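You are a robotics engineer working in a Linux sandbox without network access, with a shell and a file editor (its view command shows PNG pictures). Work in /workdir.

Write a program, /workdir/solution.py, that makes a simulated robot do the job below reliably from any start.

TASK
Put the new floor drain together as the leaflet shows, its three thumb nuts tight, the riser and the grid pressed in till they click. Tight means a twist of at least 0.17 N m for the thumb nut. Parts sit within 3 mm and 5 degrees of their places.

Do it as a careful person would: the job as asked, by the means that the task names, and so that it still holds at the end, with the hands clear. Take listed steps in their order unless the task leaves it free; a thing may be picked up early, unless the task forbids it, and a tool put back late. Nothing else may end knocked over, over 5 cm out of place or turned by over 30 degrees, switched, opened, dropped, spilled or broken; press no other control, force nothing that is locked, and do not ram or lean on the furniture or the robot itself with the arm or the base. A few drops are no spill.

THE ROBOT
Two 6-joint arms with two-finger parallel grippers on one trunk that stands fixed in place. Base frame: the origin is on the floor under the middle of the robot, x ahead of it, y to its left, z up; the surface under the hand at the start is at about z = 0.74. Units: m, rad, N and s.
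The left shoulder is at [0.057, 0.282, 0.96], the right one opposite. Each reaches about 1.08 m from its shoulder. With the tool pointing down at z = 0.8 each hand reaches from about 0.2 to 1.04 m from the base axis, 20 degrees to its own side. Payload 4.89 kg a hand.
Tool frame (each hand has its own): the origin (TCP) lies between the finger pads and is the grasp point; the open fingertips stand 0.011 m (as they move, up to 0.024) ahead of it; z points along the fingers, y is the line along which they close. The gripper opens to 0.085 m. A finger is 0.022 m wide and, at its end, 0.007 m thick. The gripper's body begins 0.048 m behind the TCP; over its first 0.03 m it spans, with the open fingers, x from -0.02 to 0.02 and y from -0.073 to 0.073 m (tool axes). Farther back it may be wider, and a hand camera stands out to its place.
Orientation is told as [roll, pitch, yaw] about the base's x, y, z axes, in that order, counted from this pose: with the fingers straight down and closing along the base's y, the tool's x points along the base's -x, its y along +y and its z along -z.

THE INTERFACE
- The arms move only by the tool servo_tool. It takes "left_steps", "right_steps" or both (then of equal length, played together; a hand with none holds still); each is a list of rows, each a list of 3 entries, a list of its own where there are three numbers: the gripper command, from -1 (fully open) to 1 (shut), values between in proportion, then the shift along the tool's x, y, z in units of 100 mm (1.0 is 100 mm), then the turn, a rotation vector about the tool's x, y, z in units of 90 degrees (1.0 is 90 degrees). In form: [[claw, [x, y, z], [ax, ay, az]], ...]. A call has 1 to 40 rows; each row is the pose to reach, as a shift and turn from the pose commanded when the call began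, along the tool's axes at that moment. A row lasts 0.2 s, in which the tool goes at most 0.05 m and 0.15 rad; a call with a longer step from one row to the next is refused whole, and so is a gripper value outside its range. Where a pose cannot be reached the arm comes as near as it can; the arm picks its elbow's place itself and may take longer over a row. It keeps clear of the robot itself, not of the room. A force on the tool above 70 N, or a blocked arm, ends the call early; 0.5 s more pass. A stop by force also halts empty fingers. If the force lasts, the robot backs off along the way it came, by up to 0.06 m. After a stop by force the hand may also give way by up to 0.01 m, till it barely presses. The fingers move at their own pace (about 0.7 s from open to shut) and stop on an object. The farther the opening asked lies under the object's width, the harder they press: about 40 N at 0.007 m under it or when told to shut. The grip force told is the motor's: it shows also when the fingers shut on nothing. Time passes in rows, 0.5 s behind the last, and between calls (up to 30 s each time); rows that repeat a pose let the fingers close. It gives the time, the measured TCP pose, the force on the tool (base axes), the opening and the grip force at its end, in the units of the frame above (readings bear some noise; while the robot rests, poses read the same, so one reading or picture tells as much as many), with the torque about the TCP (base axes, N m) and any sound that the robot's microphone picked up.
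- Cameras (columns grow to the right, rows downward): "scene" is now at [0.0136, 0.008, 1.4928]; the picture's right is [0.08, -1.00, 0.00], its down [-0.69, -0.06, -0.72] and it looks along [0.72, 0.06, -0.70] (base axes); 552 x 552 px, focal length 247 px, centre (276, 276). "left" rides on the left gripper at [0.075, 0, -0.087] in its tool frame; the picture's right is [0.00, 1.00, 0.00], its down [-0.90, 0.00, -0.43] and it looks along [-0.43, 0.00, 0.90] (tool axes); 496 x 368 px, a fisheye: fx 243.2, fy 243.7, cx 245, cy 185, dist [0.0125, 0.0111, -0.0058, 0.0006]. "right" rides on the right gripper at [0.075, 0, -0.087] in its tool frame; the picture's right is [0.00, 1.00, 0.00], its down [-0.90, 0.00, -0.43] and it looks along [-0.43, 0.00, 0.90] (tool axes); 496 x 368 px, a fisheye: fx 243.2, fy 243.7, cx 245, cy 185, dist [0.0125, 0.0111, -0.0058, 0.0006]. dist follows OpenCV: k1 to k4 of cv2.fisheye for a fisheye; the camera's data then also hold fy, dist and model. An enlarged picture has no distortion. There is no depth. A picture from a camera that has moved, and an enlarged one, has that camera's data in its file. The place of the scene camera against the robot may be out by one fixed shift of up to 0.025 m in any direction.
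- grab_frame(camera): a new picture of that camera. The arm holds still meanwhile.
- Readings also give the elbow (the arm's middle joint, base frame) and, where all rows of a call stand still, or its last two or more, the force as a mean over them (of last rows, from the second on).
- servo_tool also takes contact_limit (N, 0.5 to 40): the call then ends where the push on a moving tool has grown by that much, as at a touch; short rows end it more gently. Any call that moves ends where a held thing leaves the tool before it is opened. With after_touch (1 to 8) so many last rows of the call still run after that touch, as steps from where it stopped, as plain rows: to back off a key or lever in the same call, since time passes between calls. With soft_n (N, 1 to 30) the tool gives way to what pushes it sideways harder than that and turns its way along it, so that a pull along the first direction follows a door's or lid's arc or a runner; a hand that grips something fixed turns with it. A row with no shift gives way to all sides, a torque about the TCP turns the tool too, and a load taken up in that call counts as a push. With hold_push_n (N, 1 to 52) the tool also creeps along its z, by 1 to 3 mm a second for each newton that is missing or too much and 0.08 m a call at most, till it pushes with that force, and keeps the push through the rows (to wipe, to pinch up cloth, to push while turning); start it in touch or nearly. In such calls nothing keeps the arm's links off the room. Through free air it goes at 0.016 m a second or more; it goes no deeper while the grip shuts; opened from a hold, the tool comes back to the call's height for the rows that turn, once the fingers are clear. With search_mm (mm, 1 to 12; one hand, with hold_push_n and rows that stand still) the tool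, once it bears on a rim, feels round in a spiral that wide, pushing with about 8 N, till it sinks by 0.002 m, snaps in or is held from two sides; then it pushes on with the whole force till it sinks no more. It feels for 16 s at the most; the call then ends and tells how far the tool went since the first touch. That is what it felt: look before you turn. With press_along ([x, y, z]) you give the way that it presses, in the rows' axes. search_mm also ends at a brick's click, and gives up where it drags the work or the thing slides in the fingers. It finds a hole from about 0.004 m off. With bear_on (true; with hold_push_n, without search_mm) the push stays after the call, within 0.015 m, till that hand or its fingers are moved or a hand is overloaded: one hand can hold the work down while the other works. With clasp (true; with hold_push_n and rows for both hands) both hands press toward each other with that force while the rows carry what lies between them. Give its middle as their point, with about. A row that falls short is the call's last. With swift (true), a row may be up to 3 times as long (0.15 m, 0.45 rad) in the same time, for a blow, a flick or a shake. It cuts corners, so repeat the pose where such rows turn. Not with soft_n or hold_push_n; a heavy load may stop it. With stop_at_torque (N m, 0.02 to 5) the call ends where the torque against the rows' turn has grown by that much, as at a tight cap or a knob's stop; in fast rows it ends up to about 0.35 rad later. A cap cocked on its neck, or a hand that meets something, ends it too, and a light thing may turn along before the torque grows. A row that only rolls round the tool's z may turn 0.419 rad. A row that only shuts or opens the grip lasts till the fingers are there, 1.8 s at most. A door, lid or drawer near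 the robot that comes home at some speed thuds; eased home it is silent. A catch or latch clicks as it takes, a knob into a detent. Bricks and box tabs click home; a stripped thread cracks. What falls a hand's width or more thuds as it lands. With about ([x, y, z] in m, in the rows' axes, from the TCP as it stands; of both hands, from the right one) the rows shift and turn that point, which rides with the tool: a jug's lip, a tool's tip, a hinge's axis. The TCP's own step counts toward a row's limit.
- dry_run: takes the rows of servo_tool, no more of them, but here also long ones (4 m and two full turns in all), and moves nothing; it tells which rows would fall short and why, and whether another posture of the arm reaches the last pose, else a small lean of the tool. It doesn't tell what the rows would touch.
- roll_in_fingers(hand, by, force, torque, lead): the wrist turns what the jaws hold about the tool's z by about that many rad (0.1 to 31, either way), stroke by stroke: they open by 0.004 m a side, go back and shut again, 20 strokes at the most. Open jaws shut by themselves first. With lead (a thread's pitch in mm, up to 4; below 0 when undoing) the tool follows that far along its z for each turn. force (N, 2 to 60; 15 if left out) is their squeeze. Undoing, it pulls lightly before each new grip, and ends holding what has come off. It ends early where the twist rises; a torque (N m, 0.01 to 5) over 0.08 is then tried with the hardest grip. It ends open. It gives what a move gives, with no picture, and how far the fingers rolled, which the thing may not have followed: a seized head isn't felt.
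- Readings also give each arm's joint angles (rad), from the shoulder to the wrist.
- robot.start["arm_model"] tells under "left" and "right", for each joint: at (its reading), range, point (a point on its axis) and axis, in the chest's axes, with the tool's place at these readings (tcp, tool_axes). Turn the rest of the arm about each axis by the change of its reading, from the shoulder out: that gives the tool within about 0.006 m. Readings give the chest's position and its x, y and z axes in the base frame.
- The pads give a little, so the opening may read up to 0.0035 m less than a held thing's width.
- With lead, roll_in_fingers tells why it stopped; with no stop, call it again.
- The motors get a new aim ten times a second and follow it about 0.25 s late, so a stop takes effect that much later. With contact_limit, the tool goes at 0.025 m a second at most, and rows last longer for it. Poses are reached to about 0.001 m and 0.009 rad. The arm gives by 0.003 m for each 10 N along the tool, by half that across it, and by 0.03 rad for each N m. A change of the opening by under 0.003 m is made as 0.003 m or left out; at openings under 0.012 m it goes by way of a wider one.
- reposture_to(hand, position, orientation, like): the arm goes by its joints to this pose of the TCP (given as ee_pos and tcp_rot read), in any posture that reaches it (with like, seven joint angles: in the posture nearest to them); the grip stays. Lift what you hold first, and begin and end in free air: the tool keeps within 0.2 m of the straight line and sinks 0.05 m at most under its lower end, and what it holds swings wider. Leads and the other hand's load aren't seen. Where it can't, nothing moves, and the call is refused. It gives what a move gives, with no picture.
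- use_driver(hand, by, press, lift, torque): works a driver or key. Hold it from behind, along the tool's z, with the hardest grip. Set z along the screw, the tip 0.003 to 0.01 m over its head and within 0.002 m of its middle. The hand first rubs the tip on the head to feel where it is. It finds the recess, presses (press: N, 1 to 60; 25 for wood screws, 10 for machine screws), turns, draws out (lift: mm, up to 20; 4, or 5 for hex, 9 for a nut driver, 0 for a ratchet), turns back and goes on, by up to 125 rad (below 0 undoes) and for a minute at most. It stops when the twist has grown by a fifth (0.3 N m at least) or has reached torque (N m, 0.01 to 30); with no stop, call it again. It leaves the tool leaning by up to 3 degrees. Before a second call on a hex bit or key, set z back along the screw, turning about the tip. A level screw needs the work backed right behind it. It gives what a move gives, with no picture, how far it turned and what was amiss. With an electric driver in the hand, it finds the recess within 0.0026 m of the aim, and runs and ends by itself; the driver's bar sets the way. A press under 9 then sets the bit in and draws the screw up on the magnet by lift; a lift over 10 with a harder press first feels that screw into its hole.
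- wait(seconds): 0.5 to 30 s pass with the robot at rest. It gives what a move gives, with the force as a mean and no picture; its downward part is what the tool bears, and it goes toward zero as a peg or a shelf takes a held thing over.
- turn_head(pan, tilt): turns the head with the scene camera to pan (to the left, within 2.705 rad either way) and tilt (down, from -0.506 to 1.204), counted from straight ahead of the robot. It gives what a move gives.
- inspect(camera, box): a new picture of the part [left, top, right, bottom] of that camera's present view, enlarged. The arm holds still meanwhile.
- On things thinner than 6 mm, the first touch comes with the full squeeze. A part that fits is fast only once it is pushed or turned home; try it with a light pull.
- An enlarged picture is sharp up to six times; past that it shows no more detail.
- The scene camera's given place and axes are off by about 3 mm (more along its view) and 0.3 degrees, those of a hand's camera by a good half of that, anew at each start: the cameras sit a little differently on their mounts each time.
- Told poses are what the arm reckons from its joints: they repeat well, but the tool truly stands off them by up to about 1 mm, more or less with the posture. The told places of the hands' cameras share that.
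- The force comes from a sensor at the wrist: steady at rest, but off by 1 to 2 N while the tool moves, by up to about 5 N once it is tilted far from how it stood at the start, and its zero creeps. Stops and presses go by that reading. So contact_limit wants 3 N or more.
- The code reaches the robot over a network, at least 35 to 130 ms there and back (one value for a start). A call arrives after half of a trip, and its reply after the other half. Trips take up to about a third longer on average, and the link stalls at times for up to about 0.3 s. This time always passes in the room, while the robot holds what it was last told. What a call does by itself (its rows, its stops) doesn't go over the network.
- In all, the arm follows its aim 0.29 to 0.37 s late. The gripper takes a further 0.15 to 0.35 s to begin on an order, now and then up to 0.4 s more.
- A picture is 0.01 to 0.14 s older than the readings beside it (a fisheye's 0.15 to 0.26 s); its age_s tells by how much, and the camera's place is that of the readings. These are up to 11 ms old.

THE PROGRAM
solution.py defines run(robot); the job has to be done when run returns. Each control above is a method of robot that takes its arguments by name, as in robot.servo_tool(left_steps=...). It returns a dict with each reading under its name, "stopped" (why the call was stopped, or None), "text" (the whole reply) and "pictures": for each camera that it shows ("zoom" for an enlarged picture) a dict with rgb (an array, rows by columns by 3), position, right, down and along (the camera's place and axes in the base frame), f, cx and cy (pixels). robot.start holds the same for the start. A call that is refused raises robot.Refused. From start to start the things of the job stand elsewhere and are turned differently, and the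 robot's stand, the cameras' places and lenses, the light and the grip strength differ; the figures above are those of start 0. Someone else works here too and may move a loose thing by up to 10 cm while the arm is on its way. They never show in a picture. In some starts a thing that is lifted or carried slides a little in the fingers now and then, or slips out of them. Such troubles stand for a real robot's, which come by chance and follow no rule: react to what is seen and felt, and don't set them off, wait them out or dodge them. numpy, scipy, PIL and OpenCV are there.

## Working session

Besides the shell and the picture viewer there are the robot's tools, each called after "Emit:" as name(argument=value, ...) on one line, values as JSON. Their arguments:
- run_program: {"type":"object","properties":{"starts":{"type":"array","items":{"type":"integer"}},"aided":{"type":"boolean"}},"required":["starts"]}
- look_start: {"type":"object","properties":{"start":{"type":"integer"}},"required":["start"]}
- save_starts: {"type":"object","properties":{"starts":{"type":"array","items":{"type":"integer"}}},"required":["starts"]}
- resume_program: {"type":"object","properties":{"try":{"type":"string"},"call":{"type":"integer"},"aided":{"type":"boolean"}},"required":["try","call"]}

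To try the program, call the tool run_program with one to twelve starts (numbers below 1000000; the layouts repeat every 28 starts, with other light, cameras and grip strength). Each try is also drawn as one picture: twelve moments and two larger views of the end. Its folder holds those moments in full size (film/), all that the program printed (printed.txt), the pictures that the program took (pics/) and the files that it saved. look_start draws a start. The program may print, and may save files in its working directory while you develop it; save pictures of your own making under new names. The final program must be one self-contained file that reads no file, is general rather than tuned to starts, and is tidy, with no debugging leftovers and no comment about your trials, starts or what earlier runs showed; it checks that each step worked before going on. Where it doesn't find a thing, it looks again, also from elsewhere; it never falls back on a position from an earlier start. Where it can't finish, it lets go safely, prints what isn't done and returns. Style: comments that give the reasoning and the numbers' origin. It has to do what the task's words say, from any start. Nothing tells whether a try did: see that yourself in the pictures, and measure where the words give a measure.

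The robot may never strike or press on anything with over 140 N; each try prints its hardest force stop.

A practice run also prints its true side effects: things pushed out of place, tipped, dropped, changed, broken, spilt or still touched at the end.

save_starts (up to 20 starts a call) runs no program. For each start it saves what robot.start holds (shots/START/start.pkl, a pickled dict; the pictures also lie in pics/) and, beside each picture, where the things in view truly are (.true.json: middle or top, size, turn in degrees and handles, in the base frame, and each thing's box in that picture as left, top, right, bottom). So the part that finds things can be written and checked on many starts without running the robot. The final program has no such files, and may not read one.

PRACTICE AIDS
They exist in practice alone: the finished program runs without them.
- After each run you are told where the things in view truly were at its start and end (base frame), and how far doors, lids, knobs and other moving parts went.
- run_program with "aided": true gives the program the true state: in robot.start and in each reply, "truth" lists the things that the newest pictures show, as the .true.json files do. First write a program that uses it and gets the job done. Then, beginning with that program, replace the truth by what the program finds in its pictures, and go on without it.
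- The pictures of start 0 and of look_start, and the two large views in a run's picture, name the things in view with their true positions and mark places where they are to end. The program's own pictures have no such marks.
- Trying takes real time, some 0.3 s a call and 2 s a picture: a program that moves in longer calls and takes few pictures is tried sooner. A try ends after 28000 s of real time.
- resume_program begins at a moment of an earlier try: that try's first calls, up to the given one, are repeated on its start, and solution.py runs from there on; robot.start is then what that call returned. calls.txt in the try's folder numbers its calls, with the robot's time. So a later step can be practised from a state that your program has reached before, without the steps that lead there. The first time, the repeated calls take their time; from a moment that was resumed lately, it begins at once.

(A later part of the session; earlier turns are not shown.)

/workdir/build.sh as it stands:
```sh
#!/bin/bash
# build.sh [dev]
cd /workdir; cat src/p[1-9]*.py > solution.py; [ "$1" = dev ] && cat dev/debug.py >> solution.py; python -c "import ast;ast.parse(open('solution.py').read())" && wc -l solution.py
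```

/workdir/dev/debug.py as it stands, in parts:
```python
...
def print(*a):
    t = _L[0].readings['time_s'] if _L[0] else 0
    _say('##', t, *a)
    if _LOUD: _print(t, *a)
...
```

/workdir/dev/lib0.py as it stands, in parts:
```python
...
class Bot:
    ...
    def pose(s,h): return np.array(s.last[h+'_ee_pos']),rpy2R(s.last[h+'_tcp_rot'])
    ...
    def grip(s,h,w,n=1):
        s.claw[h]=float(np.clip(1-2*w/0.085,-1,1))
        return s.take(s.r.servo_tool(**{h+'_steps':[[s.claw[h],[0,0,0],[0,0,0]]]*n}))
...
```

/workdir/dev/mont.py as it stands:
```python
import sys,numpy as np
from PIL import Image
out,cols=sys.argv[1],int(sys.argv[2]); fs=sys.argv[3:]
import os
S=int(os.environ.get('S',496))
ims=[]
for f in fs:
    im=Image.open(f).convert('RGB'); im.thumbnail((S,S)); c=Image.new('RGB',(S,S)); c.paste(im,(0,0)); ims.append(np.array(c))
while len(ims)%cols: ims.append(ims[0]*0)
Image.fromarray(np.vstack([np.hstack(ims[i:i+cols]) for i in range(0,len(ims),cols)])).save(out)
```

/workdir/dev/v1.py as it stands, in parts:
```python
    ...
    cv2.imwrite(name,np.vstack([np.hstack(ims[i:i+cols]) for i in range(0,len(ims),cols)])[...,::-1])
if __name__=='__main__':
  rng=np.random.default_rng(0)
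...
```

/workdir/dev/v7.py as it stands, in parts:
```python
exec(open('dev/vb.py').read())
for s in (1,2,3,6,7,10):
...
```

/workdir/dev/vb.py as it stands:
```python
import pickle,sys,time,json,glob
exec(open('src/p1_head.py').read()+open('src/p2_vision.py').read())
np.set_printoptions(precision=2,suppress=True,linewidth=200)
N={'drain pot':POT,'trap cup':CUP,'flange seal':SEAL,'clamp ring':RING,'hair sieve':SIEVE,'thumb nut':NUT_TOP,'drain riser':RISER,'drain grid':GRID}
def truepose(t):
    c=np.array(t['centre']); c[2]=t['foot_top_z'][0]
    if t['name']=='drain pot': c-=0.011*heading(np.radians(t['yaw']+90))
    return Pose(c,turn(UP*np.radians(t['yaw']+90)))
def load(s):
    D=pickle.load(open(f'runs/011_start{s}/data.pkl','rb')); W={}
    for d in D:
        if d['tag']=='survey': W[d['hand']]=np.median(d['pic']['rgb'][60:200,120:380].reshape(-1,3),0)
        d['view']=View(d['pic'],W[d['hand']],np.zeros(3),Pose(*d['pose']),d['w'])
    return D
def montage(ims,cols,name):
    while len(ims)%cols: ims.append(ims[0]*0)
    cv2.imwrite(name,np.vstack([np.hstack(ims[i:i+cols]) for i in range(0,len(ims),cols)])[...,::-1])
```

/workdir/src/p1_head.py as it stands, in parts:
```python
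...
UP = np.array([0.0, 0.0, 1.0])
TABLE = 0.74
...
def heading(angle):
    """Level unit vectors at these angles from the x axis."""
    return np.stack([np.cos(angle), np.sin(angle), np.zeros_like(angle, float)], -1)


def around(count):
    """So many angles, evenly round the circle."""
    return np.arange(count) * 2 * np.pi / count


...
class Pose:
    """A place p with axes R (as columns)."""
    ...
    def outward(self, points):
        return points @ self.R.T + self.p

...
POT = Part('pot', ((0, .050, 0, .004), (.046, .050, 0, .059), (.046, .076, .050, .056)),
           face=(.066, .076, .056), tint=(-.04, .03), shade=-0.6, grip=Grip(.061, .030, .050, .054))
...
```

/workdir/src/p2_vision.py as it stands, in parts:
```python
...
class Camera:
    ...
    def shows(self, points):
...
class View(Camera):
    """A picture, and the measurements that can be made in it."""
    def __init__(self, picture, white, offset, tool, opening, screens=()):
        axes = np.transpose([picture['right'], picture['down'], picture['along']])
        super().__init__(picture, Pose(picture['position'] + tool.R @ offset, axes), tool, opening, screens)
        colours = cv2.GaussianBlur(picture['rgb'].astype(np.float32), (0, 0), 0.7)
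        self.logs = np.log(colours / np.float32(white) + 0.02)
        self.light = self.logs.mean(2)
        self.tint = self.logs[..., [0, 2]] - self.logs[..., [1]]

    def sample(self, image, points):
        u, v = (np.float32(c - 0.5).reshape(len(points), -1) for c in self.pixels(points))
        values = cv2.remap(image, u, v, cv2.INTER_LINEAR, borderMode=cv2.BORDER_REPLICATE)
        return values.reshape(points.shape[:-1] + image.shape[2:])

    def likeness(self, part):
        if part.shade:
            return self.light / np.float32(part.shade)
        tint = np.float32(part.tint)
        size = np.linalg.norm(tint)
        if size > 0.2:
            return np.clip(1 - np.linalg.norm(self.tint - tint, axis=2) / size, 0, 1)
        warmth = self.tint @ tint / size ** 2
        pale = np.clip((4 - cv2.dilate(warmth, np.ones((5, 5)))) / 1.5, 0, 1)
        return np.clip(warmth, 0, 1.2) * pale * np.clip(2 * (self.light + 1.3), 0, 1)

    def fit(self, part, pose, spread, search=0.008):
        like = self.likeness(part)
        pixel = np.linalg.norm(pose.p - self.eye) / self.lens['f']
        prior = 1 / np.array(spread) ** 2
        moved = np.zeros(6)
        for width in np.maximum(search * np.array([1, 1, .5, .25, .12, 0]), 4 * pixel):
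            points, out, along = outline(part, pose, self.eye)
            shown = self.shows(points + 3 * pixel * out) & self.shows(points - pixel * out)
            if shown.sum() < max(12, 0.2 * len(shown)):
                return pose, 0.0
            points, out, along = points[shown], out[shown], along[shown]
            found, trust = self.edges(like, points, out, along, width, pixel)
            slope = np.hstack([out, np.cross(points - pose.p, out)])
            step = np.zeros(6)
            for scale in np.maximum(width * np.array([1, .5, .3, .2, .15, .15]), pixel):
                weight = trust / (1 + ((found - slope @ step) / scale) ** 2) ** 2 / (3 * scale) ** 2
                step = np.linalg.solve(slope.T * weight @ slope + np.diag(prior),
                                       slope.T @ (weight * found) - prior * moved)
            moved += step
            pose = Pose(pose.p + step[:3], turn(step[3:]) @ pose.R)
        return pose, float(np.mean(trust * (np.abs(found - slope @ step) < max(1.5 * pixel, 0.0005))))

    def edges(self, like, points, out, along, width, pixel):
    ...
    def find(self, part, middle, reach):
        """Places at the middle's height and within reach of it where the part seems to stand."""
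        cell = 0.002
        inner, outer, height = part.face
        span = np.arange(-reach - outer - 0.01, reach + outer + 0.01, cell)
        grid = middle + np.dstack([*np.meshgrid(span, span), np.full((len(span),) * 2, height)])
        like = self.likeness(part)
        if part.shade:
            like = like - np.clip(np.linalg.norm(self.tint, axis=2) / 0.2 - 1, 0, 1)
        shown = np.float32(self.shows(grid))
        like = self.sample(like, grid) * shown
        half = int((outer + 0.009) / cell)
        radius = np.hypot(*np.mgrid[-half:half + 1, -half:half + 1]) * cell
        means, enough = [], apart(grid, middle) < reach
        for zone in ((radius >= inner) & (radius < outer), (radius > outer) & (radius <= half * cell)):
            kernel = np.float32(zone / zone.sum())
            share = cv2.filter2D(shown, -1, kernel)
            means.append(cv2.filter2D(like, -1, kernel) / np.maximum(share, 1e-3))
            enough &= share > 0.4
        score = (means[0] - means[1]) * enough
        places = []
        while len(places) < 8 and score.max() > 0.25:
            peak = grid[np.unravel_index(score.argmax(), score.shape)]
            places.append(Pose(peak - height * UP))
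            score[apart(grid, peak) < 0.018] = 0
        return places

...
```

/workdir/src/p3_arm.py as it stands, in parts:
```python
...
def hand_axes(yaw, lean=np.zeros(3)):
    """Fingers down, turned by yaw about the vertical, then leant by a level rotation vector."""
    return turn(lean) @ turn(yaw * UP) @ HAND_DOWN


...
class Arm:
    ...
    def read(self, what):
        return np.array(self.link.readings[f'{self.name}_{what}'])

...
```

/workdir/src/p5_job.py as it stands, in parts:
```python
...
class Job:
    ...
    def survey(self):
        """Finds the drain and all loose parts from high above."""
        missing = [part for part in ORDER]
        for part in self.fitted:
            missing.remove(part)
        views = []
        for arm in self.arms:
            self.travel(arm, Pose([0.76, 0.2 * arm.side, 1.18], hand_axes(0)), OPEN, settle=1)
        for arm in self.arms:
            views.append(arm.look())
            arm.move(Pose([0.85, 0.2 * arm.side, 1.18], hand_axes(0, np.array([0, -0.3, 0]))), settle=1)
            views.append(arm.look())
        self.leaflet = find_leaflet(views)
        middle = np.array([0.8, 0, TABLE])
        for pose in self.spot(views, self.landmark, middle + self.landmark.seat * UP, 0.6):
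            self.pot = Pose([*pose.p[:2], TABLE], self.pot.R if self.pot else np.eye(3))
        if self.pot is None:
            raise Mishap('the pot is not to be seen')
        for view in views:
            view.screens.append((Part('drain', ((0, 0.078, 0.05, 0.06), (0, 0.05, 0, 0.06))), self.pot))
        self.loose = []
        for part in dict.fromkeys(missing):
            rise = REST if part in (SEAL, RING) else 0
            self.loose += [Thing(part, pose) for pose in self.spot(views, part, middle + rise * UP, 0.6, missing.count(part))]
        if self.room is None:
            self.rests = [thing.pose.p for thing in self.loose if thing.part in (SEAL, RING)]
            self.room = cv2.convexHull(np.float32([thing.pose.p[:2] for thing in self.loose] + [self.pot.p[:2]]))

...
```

Emit:
run_program(starts=[0], aided=true)

```text
start 0: the program ran to its end; ended at 36 s after 12 calls; force stops 0; side effects: none; picture: runs/013_start0/film.png
truly, at the start (base frame, m): drain pot middle [0.772, 0.075, 0.777], turned -168.0 degrees; trap cup middle [0.828, 0.248, 0.762], turned 159.0 degrees; flange seal middle [0.84, -0.139, 0.754], turned -82.0 degrees; clamp ring middle [0.698, 0.415, 0.756], turned -105.0 degrees; hair sieve middle [0.935, 0.151, 0.754], turned 8.0 degrees; thumb nut middle [0.957, 0.347, 0.748], turned 156.0 degrees; thumb nut middle [0.742, 0.253, 0.748], turned 103.0 degrees; thumb nut middle [0.603, 0.079, 0.748], turned 147.0 degrees; drain riser middle [0.684, -0.116, 0.782], turned 87.0 degrees; drain grid middle [0.696, -0.251, 0.748], turned 94.0 degrees; seal rest middle [0.84, -0.139, 0.746], turned -82.0 degrees; ring rest middle [0.698, 0.415, 0.746], turned -105.0 degrees
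truly, at the end (base frame, m): drain pot middle [0.772, 0.075, 0.777], turned -168.0 degrees; trap cup middle [0.828, 0.248, 0.762], turned 159.0 degrees; flange seal middle [0.84, -0.139, 0.754], turned -82.0 degrees; clamp ring middle [0.698, 0.415, 0.756], turned -105.0 degrees; hair sieve middle [0.935, 0.151, 0.754], turned 8.0 degrees; thumb nut middle [0.957, 0.347, 0.748], turned 156.0 degrees; thumb nut middle [0.742, 0.253, 0.748], turned 103.0 degrees; thumb nut middle [0.603, 0.079, 0.748], turned 147.0 degrees; drain riser middle [0.684, -0.116, 0.782], turned 87.0 degrees; drain grid middle [0.696, -0.251, 0.748], turned 94.0 degrees; ring rest middle [0.698, 0.415, 0.746], turned -105.0 degrees
~~~~~~~~~^^^^^^^^^^^^^^^^^^^^^^^^^^^^^^^^^^^^^^^^^^^^^
  File "solution.py", line 700, in sight
    raise Mishap(f'the {part.name} is not where it was')
<run_path>.Mishap: the pot is not where it was
```

```bash
cd /workdir; cut -c1-400 runs/013_start0/log.txt | head -24; ls runs/013_start0 runs/013_start0/pics; S=400 python dev/mont.py /tmp/a.png 3 runs/013_start0/pics/0{06,08,09,10,11,12}*.png 2>&1 | tail -1
```

```text
## 0 >> survey
1 t=2.4 l move<travel<survey p=[0.7598, 0.1999, 1.1797] r=[0.0, 0.0, -0.0] F=[-0.4, 0.1, 0.0] Mz=0.01 w=0.0853 g=0.0   
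2 t=4.5 r move<travel<survey p=[0.7604, -0.2001, 1.1793] r=[0.0, 0.0, 0.0] F=[-0.1, 0.0, -0.2] Mz=-0.01 w=0.0853 g=0.0   
3 grab_frame left look<survey<_run_code
4 t=6.2 l move<survey<_run_code p=[0.8502, 0.1996, 1.1803] r=[0.0, -0.3, 0.0] F=[0.1, -1.1, -0.9] Mz=0.03 w=0.0853 g=0.0   
5 grab_frame left look<survey<_run_code
6 grab_frame right look<survey<_run_code
7 t=8.0 r move<survey<_run_code p=[0.8495, -0.1991, 1.1805] r=[0.0, -0.3, 0.0] F=[-0.2, -0.9, -0.2] Mz=0.0 w=0.0853 g=0.1   
8 grab_frame right look<survey<_run_code
## 8.0 pot [0.703, 0.4, 0.74] [('trap cup', [0.825, 0.248, 0.74]), ('seal', [0.84, -0.139, 0.752]), ('clamp ring', [0.698, 0.416, 0.752]), ('thumb nut', [0.951, 0.345, 0.74]), ('thumb nut', [0.6, 0.08, 0.74]), ('thumb nut', [0.738, 0.253, 0.74]), ('riser', [0.683, -0.116, 0.74]), ('sieve', [0.933, 0.15, 0.74]), ('grid', [0.696, -0.252, 0.74])] [1.04, 0.1, 0.74]
## 8.0 >> calibrate
9 t=31.8 r move<travel<park p=[0.5498, -0.4203, 0.9999] r=[0.0, -0.01, 0.0] F=[0.7, -0.7, -0.2] Mz=-0.01 w=0.0853 g=0.2   
10 t=36.2 l move<travel<over_drain p=[0.7113, 0.3815, 0.9091] r=[0.0, 0.0, 1.98] F=[-0.1, -0.7, -0.3] Mz=0.03 w=0.0853 g=0.1   
11 inspect left look<sight<sight_drain
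   fit pot q=0.15 p=[0.6977, 0.4048, 0.74] moved(tool)=[-6.4  2.8 -0.1] tilt=0.0 
12 grab_frame left look<sight<sight_drain
Traceback (most recent call last):
  File "solution.py", line 1126, in run
    try: _run(robot)
         ~~~~^^^^^^^
  File "solution.py", line 1058, in run
    Job(robot).run()
    ~~~~~~~~~~~~~~^^
  File "solution.py", line 1043, in run
runs/013_start0:
calls.txt
film
film.png
fit_011.jpg
log.txt
pics
printed.txt
solution.py

runs/013_start0/pics:
000_left.json
000_left.png
000_right.json
000_right.png
000_scene.json
000_scene.png
003_left.json
003_left.png
006_left.json
006_left.png
007_right.json
007_right.png
009_right.json
009_right.png
013_zoom.json
013_zoom.png
014_left.json
014_left.png
FileNotFoundError: [Errno 2] No such file or directory: 'runs/013_start0/pics/008*.png'
```

```bash
cd /workdir; python - <<'E'
s=open('src/p2_vision.py').read()
s=s.replace("""        return pose, float(np.mean(trust * (np.abs(found - slope @ step) < max(1.5 * pixel, 0.0005))))
""","""        if part.shade:
            trust = trust * (np.linalg.norm(self.sample(self.tint, points - 0.004 * out) - part.tint, axis=1) < 0.25)
        return pose, float(np.mean(trust * (np.abs(found - slope @ step) < max(1.5 * pixel, 0.0005))))
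""")
s=s.replace("        cell = 0.002\n        inner, outer, height = part.face\n","        inner, outer, height = part.face\n        cell = 0.003 if reach > 0.3 else 0.002\n")
open('src/p2_vision.py','w').write(s)
E
./build.sh dev
```

```text
1130 solution.py
```

Emit:
run_program(starts=[0], aided=true)

```text
start 0: the program ran to its end; ended at 29 s after 12 calls; force stops 0; side effects: none; picture: runs/014_start0/film.png
truly, at the start (base frame, m): drain pot middle [0.772, 0.075, 0.777], turned -168.0 degrees; trap cup middle [0.828, 0.248, 0.762], turned 159.0 degrees; flange seal middle [0.84, -0.139, 0.754], turned -82.0 degrees; clamp ring middle [0.698, 0.415, 0.756], turned -105.0 degrees; hair sieve middle [0.935, 0.151, 0.754], turned 8.0 degrees; thumb nut middle [0.957, 0.347, 0.748], turned 156.0 degrees; thumb nut middle [0.742, 0.253, 0.748], turned 103.0 degrees; thumb nut middle [0.603, 0.079, 0.748], turned 147.0 degrees; drain riser middle [0.684, -0.116, 0.782], turned 87.0 degrees; drain grid middle [0.696, -0.251, 0.748], turned 94.0 degrees; seal rest middle [0.84, -0.139, 0.746], turned -82.0 degrees; ring rest middle [0.698, 0.415, 0.746], turned -105.0 degrees
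truly, at the end (base frame, m): drain pot middle [0.772, 0.075, 0.777], turned -168.0 degrees; trap cup middle [0.828, 0.248, 0.762], turned 159.0 degrees; flange seal middle [0.84, -0.139, 0.754], turned -82.0 degrees; clamp ring middle [0.698, 0.415, 0.756], turned -105.0 degrees; hair sieve middle [0.935, 0.151, 0.754], turned 8.0 degrees; thumb nut middle [0.957, 0.347, 0.748], turned 156.0 degrees; thumb nut middle [0.742, 0.253, 0.748], turned 103.0 degrees; thumb nut middle [0.603, 0.079, 0.748], turned 147.0 degrees; drain riser middle [0.684, -0.116, 0.782], turned 87.0 degrees; drain grid middle [0.696, -0.251, 0.748], turned 94.0 degrees; ring rest middle [0.698, 0.415, 0.746], turned -105.0 degrees
~~~~~~~~~^^^^^^^^^^^^^^^^^^^^^^^^^^^^^^^^^^^^^^^^^^^^^
  File "solution.py", line 702, in sight
    raise Mishap(f'the {part.name} is not where it was')
<run_path>.Mishap: the pot is not where it was
```

```bash
cd /workdir; cut -c1-200 runs/014_start0/log.txt | sed -n 10,17p; cat > dev/v8.py <<'E'
exec(open('dev/vb.py').read())
def loadpic(f):
    j=json.load(open(f.replace('.png','.json'))); j={k:(np.array(v) if isinstance(v,list) else v) for k,v in j.items()}; j['rgb']=cv2.imread(f)[...,::-1].copy(); return j
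if __name__=='__main__':
  W={}
  for f in ('003_left','006_left','007_right','009_right'):
    p=loadpic(f'runs/014_start0/pics/{f}.png'); w=W.setdefault(f[4:],np.median(p['rgb'][60:200,120:380],(0,1)))
    ax=np.transpose([p['right'],p['down'],p['along']]); R=ax@np.transpose([[0,1,0],[-.903,0,-.43],[-.43,0,.903]]).T
    v=View(p,w,np.zeros(3),Pose(p['position']-R@[.075,0,-.087],R),0.085)
    for P in v.find(POT,np.array([.8,0,TABLE]),.6):
        Q,q=v.fit(POT,P,(0.01, 0.01, 1e-4, 1e-4, 1e-4, 1e-4),.01)
        if q>.3: print(f,P.p,Q.p,round(q,2))
E
python dev/v8.py
```

```text
## 8.0 pot [0.703, 0.4, 0.74] [('trap cup', [0.826, 0.248, 0.74]), ('seal', [0.84, -0.14, 0.752]), ('clamp ring', [0.698, 0.416, 0.752]), ('thumb nut', [0.738, 0.253, 0.74]), ('thumb nut', [0.6, 0.08,
## 8.0 >> calibrate
9 t=24.2 r move<travel<park p=[0.5502, -0.4197, 1.0001] r=[0.0, -0.0, 0.0] F=[0.4, 0.2, -0.4] Mz=0.0 w=0.0853 g=0.0   
10 t=28.5 l move<travel<over_drain p=[0.7113, 0.3812, 0.909] r=[-0.0, 0.01, 1.98] F=[-0.2, -0.1, 0.0] Mz=0.01 w=0.0853 g=0.1   
11 inspect left look<sight<sight_drain
   fit pot q=0.06 p=[0.6966, 0.401, 0.7399] moved(tool)=[-3.7  5.   0.1] tilt=0.0 
12 grab_frame left look<sight<sight_drain
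Traceback (most recent call last):
003_left [0.8  0.1  0.74] [0.8  0.09 0.74] 0.33
003_left [0.77 0.12 0.74] [0.77 0.12 0.74] 0.32
003_left [0.77 0.09 0.74] [0.77 0.09 0.74] 0.71
006_left [0.73 0.09 0.74] [0.73 0.09 0.74] 0.32
006_left [0.71 0.4  0.74] [0.7  0.4  0.74] 0.83
006_left [0.75 0.06 0.74] [0.75 0.06 0.74] 0.44
007_right [1.09 0.18 0.74] [1.09 0.18 0.74] 0.31
007_right [0.8  0.08 0.74] [0.8  0.08 0.74] 0.32
007_right [0.77 0.08 0.74] [0.77 0.08 0.74] 0.81
007_right [0.78 0.05 0.74] [0.78 0.05 0.74] 0.31
007_right [0.79 0.11 0.74] [0.79 0.12 0.74] 0.34
009_right [0.76 0.04 0.74] [0.76 0.04 0.74] 0.41
009_right [0.8  0.07 0.74] [0.8  0.07 0.74] 0.47
009_right [0.69 0.1  0.74] [0.69 0.1  0.74] 0.3
009_right [1.35 0.16 0.74] [1.34 0.15 0.74] 0.36
009_right [ 0.82 -0.13  0.74] [ 0.82 -0.13  0.74] 0.3
009_right [0.78 0.05 0.74] [0.78 0.05 0.74] 0.31
```

```bash
cd /workdir; S=496 python dev/mont.py /tmp/a.png 2 runs/014_start0/pics/00{3,6}_left.png; grep -n "trust = trust" -B2 -A2 solution.py
```

```text
246-            pose = Pose(pose.p + step[:3], turn(step[3:]) @ pose.R)
247-        if part.shade:
248:            trust = trust * (np.linalg.norm(self.sample(self.tint, points - 0.004 * out) - part.tint, axis=1) < 0.25)
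249-        return pose, float(np.mean(trust * (np.abs(found - slope @ step) < max(1.5 * pixel, 0.0005))))
250-
```

View /tmp/a.png

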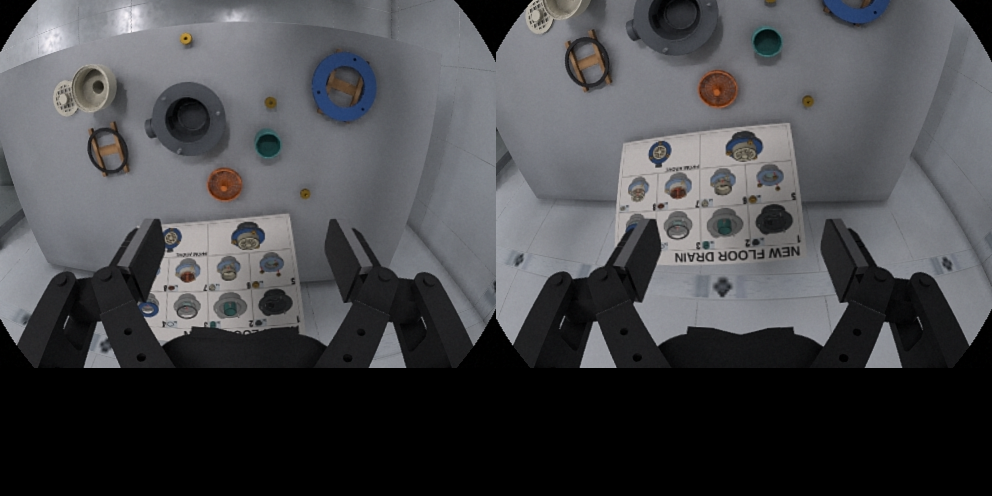

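```bash
cd /workdir; python - <<'E'
s=open('src/p2_vision.py').read()
s=s.replace("""        if part.shade:
            trust = trust * (np.linalg.norm(self.sample(self.tint, points - 0.004 * out) - part.tint, axis=1) < 0.25)
        return pose, float(np.mean(trust * (np.abs(found - slope @ step) < max(1.5 * pixel, 0.0005))))
""","""        if part.shade:
            wall = pose.outward(part.grip.radius * heading(around(36)) + part.face[2] * UP)
            neutral = np.linalg.norm(self.sample(self.tint, wall) - part.tint, axis=1) < 0.25
            trust *= np.sum(neutral & self.shows(wall)) > 0.7 * np.sum(self.shows(wall))
        agree = np.sum(trust * (np.abs(found - slope @ step) < max(1.5 * pixel, 0.0005)))
        return pose, agree / (np.sum(shown) + 0.25 * np.sum(~shown))
""")
open('src/p2_vision.py','w').write(s)
s=open('src/p5_job.py').read()
s=s.replace("Pose([0.85, 0.2 * arm.side, 1.18], hand_axes(0, np.array([0, -0.3, 0])))","Pose([0.78, 0.2 * arm.side, 1.18], hand_axes(0, np.array([0, -0.22, 0])))")
open('src/p5_job.py','w').write(s)
E
./build.sh dev
```

```text
1133 solution.py
```

Emit:
run_program(starts=[0], aided=true)

```text
start 0: the program ran to its end; ended at 127 s after 76 calls; force stops 0; side effects: none; picture: runs/015_start0/film.png
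truly, at the start (base frame, m): drain pot middle [0.772, 0.075, 0.777], turned -168.0 degrees; trap cup middle [0.828, 0.248, 0.762], turned 159.0 degrees; flange seal middle [0.84, -0.139, 0.754], turned -82.0 degrees; clamp ring middle [0.698, 0.415, 0.756], turned -105.0 degrees; hair sieve middle [0.935, 0.151, 0.754], turned 8.0 degrees; thumb nut middle [0.957, 0.347, 0.748], turned 156.0 degrees; thumb nut middle [0.742, 0.253, 0.748], turned 103.0 degrees; thumb nut middle [0.603, 0.079, 0.748], turned 147.0 degrees; drain riser middle [0.684, -0.116, 0.782], turned 87.0 degrees; drain grid middle [0.696, -0.251, 0.748], turned 94.0 degrees; seal rest middle [0.84, -0.139, 0.746], turned -82.0 degrees; ring rest middle [0.698, 0.415, 0.746], turned -105.0 degrees
truly, at the end (base frame, m): drain pot middle [0.761, 0.082, 0.777], turned -170.0 degrees; trap cup middle [0.76, 0.093, 0.766], turned 139.0 degrees; flange seal middle [0.759, 0.093, 0.798], turned -62.0 degrees; clamp ring middle [0.758, 0.094, 0.819], turned -178.0 degrees; hair sieve middle [0.935, 0.151, 0.754], turned 8.0 degrees; thumb nut middle [0.957, 0.347, 0.748], turned 156.0 degrees; thumb nut middle [0.742, 0.253, 0.748], turned 103.0 degrees; thumb nut middle [0.603, 0.079, 0.748], turned 147.0 degrees; drain riser middle [0.684, -0.116, 0.782], turned 87.0 degrees; drain grid middle [0.696, -0.251, 0.748], turned 94.0 degrees; seal rest middle [0.84, -0.139, 0.746], turned -82.0 degrees; ring rest middle [0.698, 0.415, 0.746], turned -105.0 degrees; drain leaflet middle [1.137, 0.115, 0.873], turned -83.0 degrees
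~~^^^^^^^^^^^^^^^^^^^^^^^^^^^^^^^^^^^^^^^^^^^^^
  File "solution.py", line 705, in sight
    raise Mishap(f'the {part.name} is not where it was')
<run_path>.Mishap: the clamp ring is not where it was
```

```bash
cd /workdir; sed -n 11,200p runs/015_start0/log.txt | grep -v "inspect\|File \|~~~\|grab_fr" | sed 's/<_run_code//; s/ Mz=[-0-9.]*//' | cut -c1-215 | head -95; S=330 python dev/mont.py /tmp/a.png 6 runs/015_start0/fit_*.jpg
```

```text
## 7.6 >> calibrate
9 t=24.2 r move<travel<park p=[0.5503, -0.4196, 0.9996] r=[0.0, -0.0, 0.0] F=[0.3, 0.7, -0.5] w=0.0853 g=0.0   
10 t=27.7 l move<travel<over_drain p=[0.7683, 0.0653, 0.9093] r=[-0.0, -0.0, 1.53] F=[-0.4, 0.1, 0.1] w=0.0853 g=0.1   
   fit pot q=0.81 p=[0.7691, 0.0847, 0.7396] moved(tool)=[-0.1  0.6  0.4] tilt=0.0 err [-0.6 -1.1  1.1] tilt 0 yaw -168.0
   pins yaw=42.0 turned=42.0 k=1.78
   fit pot q=0.81 p=[0.7691, 0.0847, 0.7395] moved(tool)=[-0.  0.  0.] tilt=0.0 err [-0.6 -1.1  1. ] tilt 0 yaw -168.0
12 t=31.6 l move<travel<over_drain p=[0.7501, 0.0899, 0.9099] r=[-0.0, 0.0, -0.26] F=[0.0, -1.0, -0.4] w=0.0853 g=0.0   
   fit pot q=0.91 p=[0.7685, 0.0862, 0.7393] moved(tool)=[1.  1.3 0.2] tilt=0.0 err [-1.2  0.5  0.8] tilt 0 yaw -168.0
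   pins yaw=42.2 turned=0.2 k=1.97
   fit pot q=0.91 p=[0.7685, 0.0862, 0.7393] moved(tool)=[-0.  0.  0.] tilt=0.0 err [-1.2  0.5  0.8] tilt 0 yaw -168.0
14 t=35.4 l move<travel<over_drain p=[0.7781, 0.1038, 0.9107] r=[-0.0, 0.0, -2.07] F=[-1.0, -0.2, -0.7] w=0.0853 g=0.1   
   fit pot q=0.83 p=[0.7702, 0.0861, 0.74] moved(tool)=[ 0.7  1.6 -0.7] tilt=0.0 err [0.5 0.3 1.5] tilt 0 yaw -168.0
   pins yaw=42.0 turned=-0.2 k=1.55
   fit pot q=0.83 p=[0.7702, 0.0861, 0.7401] moved(tool)=[ 0.  0. -0.] tilt=0.0 err [0.5 0.3 1.6] tilt 0 yaw -168.0
16 t=39.4 l move<travel<park p=[0.5498, 0.42, 0.9989] r=[-0.0, -0.0, -0.0] F=[-0.2, -1.0, -0.3] w=0.0853 g=0.2   
17 t=43.0 r move<travel<over_drain p=[0.7666, 0.1039, 0.9085] r=[-0.0, -0.0, -1.34] F=[-0.2, -0.4, -0.3] w=0.0853 g=0.0   
   fit pot q=0.77 p=[0.7702, 0.0855, 0.7406] moved(tool)=[-0.3  0.8 -0.6] tilt=0.0 err [ 0.5 -0.3  2.1] tilt 0 yaw -168.0
   pins yaw=42.0 turned=0.0 k=1.24
   fit pot q=0.77 p=[0.7702, 0.0855, 0.7407] moved(tool)=[ 0.  0. -0.] tilt=0.0 err [ 0.5 -0.3  2.2] tilt 0 yaw -168.0
19 t=46.9 r move<travel<over_drain p=[0.7525, 0.0757, 0.9099] r=[0.0, 0.0, 0.46] F=[0.0, 0.7, -0.5] w=0.0853 g=0.1   
   fit pot q=0.90 p=[0.7703, 0.0856, 0.7394] moved(tool)=[-0.2  0.   1.2] tilt=0.0 err [ 0.6 -0.2  0.9] tilt 0 yaw -168.0
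   pins yaw=42.2 turned=0.2 k=1.67
   fit pot q=0.90 p=[0.7704, 0.0856, 0.7393] moved(tool)=[-0.   0.   0.1] tilt=0.0 err [ 0.6 -0.2  0.8] tilt 0 yaw -168.0
21 t=50.7 r move<travel<over_drain p=[0.7826, 0.0706, 0.9104] r=[-0.0, -0.0, 2.27] F=[0.0, -0.5, -0.3] w=0.0853 g=0.1   
   fit pot q=0.77 p=[0.77, 0.0863, 0.7401] moved(tool)=[-0.8 -0.2 -0.7] tilt=0.0 err [0.3 0.5 1.6] tilt 0 yaw -168.0
   pins yaw=42.0 turned=-0.2 k=1.51
   fit pot q=0.77 p=[0.77, 0.0863, 0.7401] moved(tool)=[ 0.1 -0.  -0.1] tilt=0.0 err [0.3 0.5 1.6] tilt 0 yaw -168.0
## 50.7 offsets [array([-0.9, -0.4, -0.4]), array([0.3, 0.2, 0.1])] -77.99999999999785
## 50.7 >> draw_drain_near
## 50.7 >> fit_part trap cup
## 50.7 >> pick trap cup
23 t=55.1 r move<travel<park p=[0.5497, -0.4196, 1.0014] r=[-0.0, 0.0, 0.0] F=[0.2, -0.4, -0.5] w=0.0853 g=0.1   
24 t=57.7 l move<travel<pick p=[0.8257, 0.2494, 0.8692] r=[0.0, -0.0, 0.0] F=[0.0, 0.1, -0.3] w=0.0853 g=0.1   
   fit trap cup q=0.93 p=[0.8276, 0.2471, 0.7401] moved(tool)=[-2.1 -0.9 -0.1] tilt=0.0 err [-0.4 -0.9  0.1] tilt 0 yaw 159.0
26 t=59.7 l move<grasp<pick p=[0.828, 0.2476, 0.824] r=[0.0, 0.0, 0.0] F=[-0.1, -0.4, 0.0] w=0.0725 g=0.0   
27 t=61.9 l move<grasp<pick p=[0.8279, 0.2466, 0.7885] r=[0.0, 0.0, -0.0] F=[-0.5, -0.7, 0.3] w=0.0725 g=0.0 {'contact_limit': 5}  
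28 t=64.1 l set_fingers<grasp<pick p=[0.8279, 0.2467, 0.7887] r=[0.0, 0.0, -0.0] F=[-0.3, -0.5, 0.0] w=0.0553 g=40.2   
29 t=65.9 l move<travel<bring p=[0.8273, 0.2468, 0.8937] r=[0.0, 0.0, -0.0] F=[0.0, -0.4, -1.0] w=0.0553 g=38.9   
30 t=67.6 l move<travel<bring p=[0.8302, 0.1155, 0.9332] r=[0.0, -0.0, -0.31] F=[-0.1, -0.1, -0.4] w=0.0553 g=39.5   
   fit trap cup q=0.76 p=[0.8309, 0.1149, 0.883] moved(tool)=[-0.9 -0.6  1.6] tilt=0.4 err [-0.2 -1.3 -1. ] tilt 1 yaw 141.0
   fit pot q=0.76 p=[0.769, 0.0855, 0.7402] moved(tool)=[ 1.  -0.6 -0.2] tilt=0.0 err [-0.7 -0.3  1.7] tilt 0 yaw -168.0
   pins yaw=-77.8 turned=0.2 k=1.83
## 67.6 >> lower left <<run_path>.Pose object at 0x7fea89cd6cf0> 0.055
33 t=69.2 l move<travel<lower p=[0.7683, 0.0867, 0.8961] r=[-0.01, -0.01, -0.31] F=[0.3, -0.7, -0.6] w=0.0553 g=39.5   
34 t=70.1 l move<lower<fit_part p=[0.7683, 0.0864, 0.8547] r=[-0.0, -0.0, -0.31] F=[-0.4, -0.7, -0.2] w=0.0553 g=39.5   
35 t=73.7 l move<lower<fit_part p=[0.7692, 0.0862, 0.7927] r=[-0.0, -0.0, -0.31] F=[0.1, -0.3, 1.0] w=0.0553 g=39.9 {'contact_limit': 4} STOP stopped in row 2 (left hand): the force on the tool changed by as much as
## 73.7 gap -1.7
36 t=75.0 l set_fingers<release<fit_part p=[0.7692, 0.0862, 0.7927] r=[-0.0, -0.0, -0.31] F=[-0.3, -0.8, 0.5] w=0.0645 g=0.0   
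37 t=76.2 l move<travel<over_drain p=[0.7679, 0.0865, 0.8699] r=[-0.0, -0.0, -0.31] F=[-0.8, -0.2, -0.4] w=0.0653 g=0.0   
38 t=77.4 l move<travel<over_drain p=[0.7502, 0.0905, 0.9101] r=[0.0, -0.0, -0.27] F=[0.6, -0.4, -0.9] w=0.0853 g=0.1   
   fit pot q=0.91 p=[0.7582, 0.0923, 0.7393] moved(tool)=[12.3  3.7  0.9] tilt=0.0 err [-0.9 -0.5  0.8] tilt 0 yaw -170.0
   pins yaw=-80.4 turned=-2.6 k=1.98
   fit trap cup q=0.72 p=[0.7561, 0.0908, 0.7466] moved(tool)=[ 1.6 -2.  -3.3] tilt=3.1 err [-2.9 -0.7  2.6] tilt 0 yaw 139.0
## 77.4 seated trap cup [-2.1 -1.5  3.3] 3.131440616383837 0.7216145527859529
## 77.4 >> fit_part seal
## 77.4 >> pick seal
41 t=80.5 l move<travel<park p=[0.5507, 0.42, 1.002] r=[0.0, 0.0, -0.0] F=[0.3, -1.1, -0.8] w=0.0853 g=0.0   
42 t=83.3 r move<travel<pick p=[0.8396, -0.1943, 0.8694] r=[-0.0, 0.0, 0.0] F=[0.6, -1.3, -0.2] w=0.0853 g=0.1   
   fit seal q=0.98 p=[0.8404, -0.1389, 0.752] moved(tool)=[-0.8  0.7 -0. ] tilt=0.0 err [0.4 0.1 0.5] tilt 0 yaw -82.0
44 t=85.3 r move<grasp<pick p=[0.8403, -0.1936, 0.8134] r=[0.0, 0.0, 0.0] F=[-0.2, 0.0, -0.6] w=0.0253 g=0.0   
45 t=87.5 r move<grasp<pick p=[0.8404, -0.1938, 0.7773] r=[-0.0, 0.0, 0.0] F=[0.4, -0.6, -0.5] w=0.0253 g=0.0 {'contact_limit': 5}  
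46 t=89.1 r set_fingers<grasp<pick p=[0.8404, -0.1938, 0.7772] r=[-0.0, 0.0, 0.0] F=[0.2, -0.7, -0.5] w=0.0088 g=39.8   
47 t=90.8 r move<travel<bring p=[0.8405, -0.1937, 0.8704] r=[-0.0, 0.0, 0.0] F=[0.5, -0.2, -0.4] w=0.0088 g=39.6   
48 t=92.9 r move<travel<bring p=[0.812, 0.0602, 0.9104] r=[0.0, -0.0, 0.34] F=[0.5, -0.7, -1.0] w=0.0088 g=39.5   
   fit seal q=0.72 p=[0.7934, 0.1115, 0.8849] moved(tool)=[ 0.7 -0.2  0.5] tilt=0.7 err [ 0.4  0.5 -0.6] tilt 1 yaw -62.0
   fit pot q=0.84 p=[0.7587, 0.0921, 0.7397] moved(tool)=[-0.4 -0.4 -0.5] tilt=0.0 err [-0.4 -0.7  1.2] tilt 0 yaw -170.0
   pins yaw=-80.2 turned=0.2 k=0.81
## 92.9 >> lower right <<run_path>.Pose object at 0x7fea89cd6b30> 0.019
51 t=94.5 r move<travel<lower p=[0.7782, 0.0401, 0.8712] r=[-0.01, 0.0, 0.35] F=[0.6, -0.2, -0.2] w=0.0088 g=39.7   
52 t=95.4 r move<lower<fit_part p=[0.7772, 0.0414, 0.8472] r=[-0.01, 0.0, 0.35] F=[0.3, -0.2, -0.6] w=0.0088 g=39.7   
53 t=97.5 r move<lower<fit_part p=[0.7777, 0.0418, 0.8235] r=[-0.0, 0.0, 0.34] F=[0.4, -0.4, 0.9] w=0.0088 g=39.6 {'contact_limit': 4} STOP stopped in row 1 (right hand): the force on the tool changed by as much as 
## 97.5 gap 1.7
54 t=98.8 r set_fingers<release<fit_part p=[0.7777, 0.0418, 0.8235] r=[-0.0, 0.0, 0.34] F=[0.0, -0.3, -0.4] w=0.0187 g=0.0   
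55 t=100.0 r move<travel<over_drain p=[0.7776, 0.0417, 0.8697] r=[-0.0, 0.0, 0.34] F=[0.3, -0.2, -1.2] w=0.0187 g=0.1   
56 t=102.0 r move<travel<over_drain p=[0.7408, 0.0828, 0.9094] r=[-0.0, 0.0, 0.48] F=[0.2, -0.6, -0.8] w=0.0853 g=0.0   
   fit pot q=0.90 p=[0.7589, 0.0927, 0.7393] moved(tool)=[-0.5  0.4  0.4] tilt=0.0 err [-0.2 -0.2  0.8] tilt 0 yaw -170.0
   pins yaw=-80.0 turned=0.2 k=1.69
   fit seal q=0.83 p=[0.7595, 0.0922, 0.7961] moved(tool)=[-0.2 -0.7 -0.8] tilt=0.8 err [ 0.5 -0.8  0.6] tilt 0 yaw -61.0
## 102.0 seated seal [ 0.5 -0.5  0.8] 0.7980027205291719 0.8282805411930324
## 102.0 >> fit_part clamp ring
## 102.0 >> pick clamp ring
59 t=105.8 r move<travel<park p=[0.5485, -0.4189, 1.0009] r=[0.0, -0.0, -0.0] F=[-0.5, 0.1, -1.0] w=0.0853 g=0.0   
60 t=107.8 l move<travel<pick p=[0.6792, 0.4733, 0.8695] r=[0.0, 0.0, 0.26] F=[-0.5, -0.5, -0.9] w=0.0853 g=0.0   
   fit clamp ring q=0.88 p=[0.6982, 0.4143, 0.7516] moved(tool)=[-2.6 -1.4  0.4] tilt=0.0 err [ 0.2 -0.7 -0.4] tilt 0 yaw -105.0
   pins yaw=-14.8 turned=-14.8 k=2.51
62 t=109.8 l move<grasp<pick p=[0.6833, 0.4733, 0.8118] r=[0.0, 0.0, 0.26] F=[0.1, -0.8, -0.1] w=0.046 g=0.1   
63 t=112.0 l move<grasp<pick p=[0.6823, 0.4721, 0.7761] r=[0.0, 0.0, 0.26] F=[0.0, -0.3, 0.2] w=0.046 g=0.1 {'contact_limit': 5}  
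64 t=114.2 l set_fingers<grasp<pick p=[0.6822, 0.4721, 0.7761] r=[0.0, 0.0, 0.26] F=[0.1, -0.2, 0.2] w=0.03 g=39.7   
65 t=115.8 l move<travel<bring p=[0.6821, 0.4722, 0.87] r=[0.0, 0.0, 0.26] F=[0.1, 0.0, -1.5] w=0.03 g=39.8   
66 t=118.6 l move<travel<bring p=[0.8349, 0.1016, 0.9108] r=[-0.0, -0.0, -0.87] F=[-0.1, -0.4, -1.2] w=0.03 g=39.6   
   fit clamp ring q=0.79 p=[0.7882, 0.0619, 0.8871] moved(tool)=[ 0.2 -0.9 -0.6] tilt=0.1 err [-0.8 -1.1  0.1] tilt 0 yaw -170.0
   pins yaw=-80.0 turned=-0.2 k=1.66
   fit pot q=0.70 p=[0.7577, 0.0923, 0.7401] moved(tool)=[ 0.5 -1.2 -0.9] tilt=0.0 err [-1.3 -0.6  1.6] tilt 0 yaw -170.0
   pins yaw=-88.0 turned=-8.0 k=0.41
## 118.6 >> lower left <<run_path>.Pose object at 0x7fea89cd6ba0> 0.014
```

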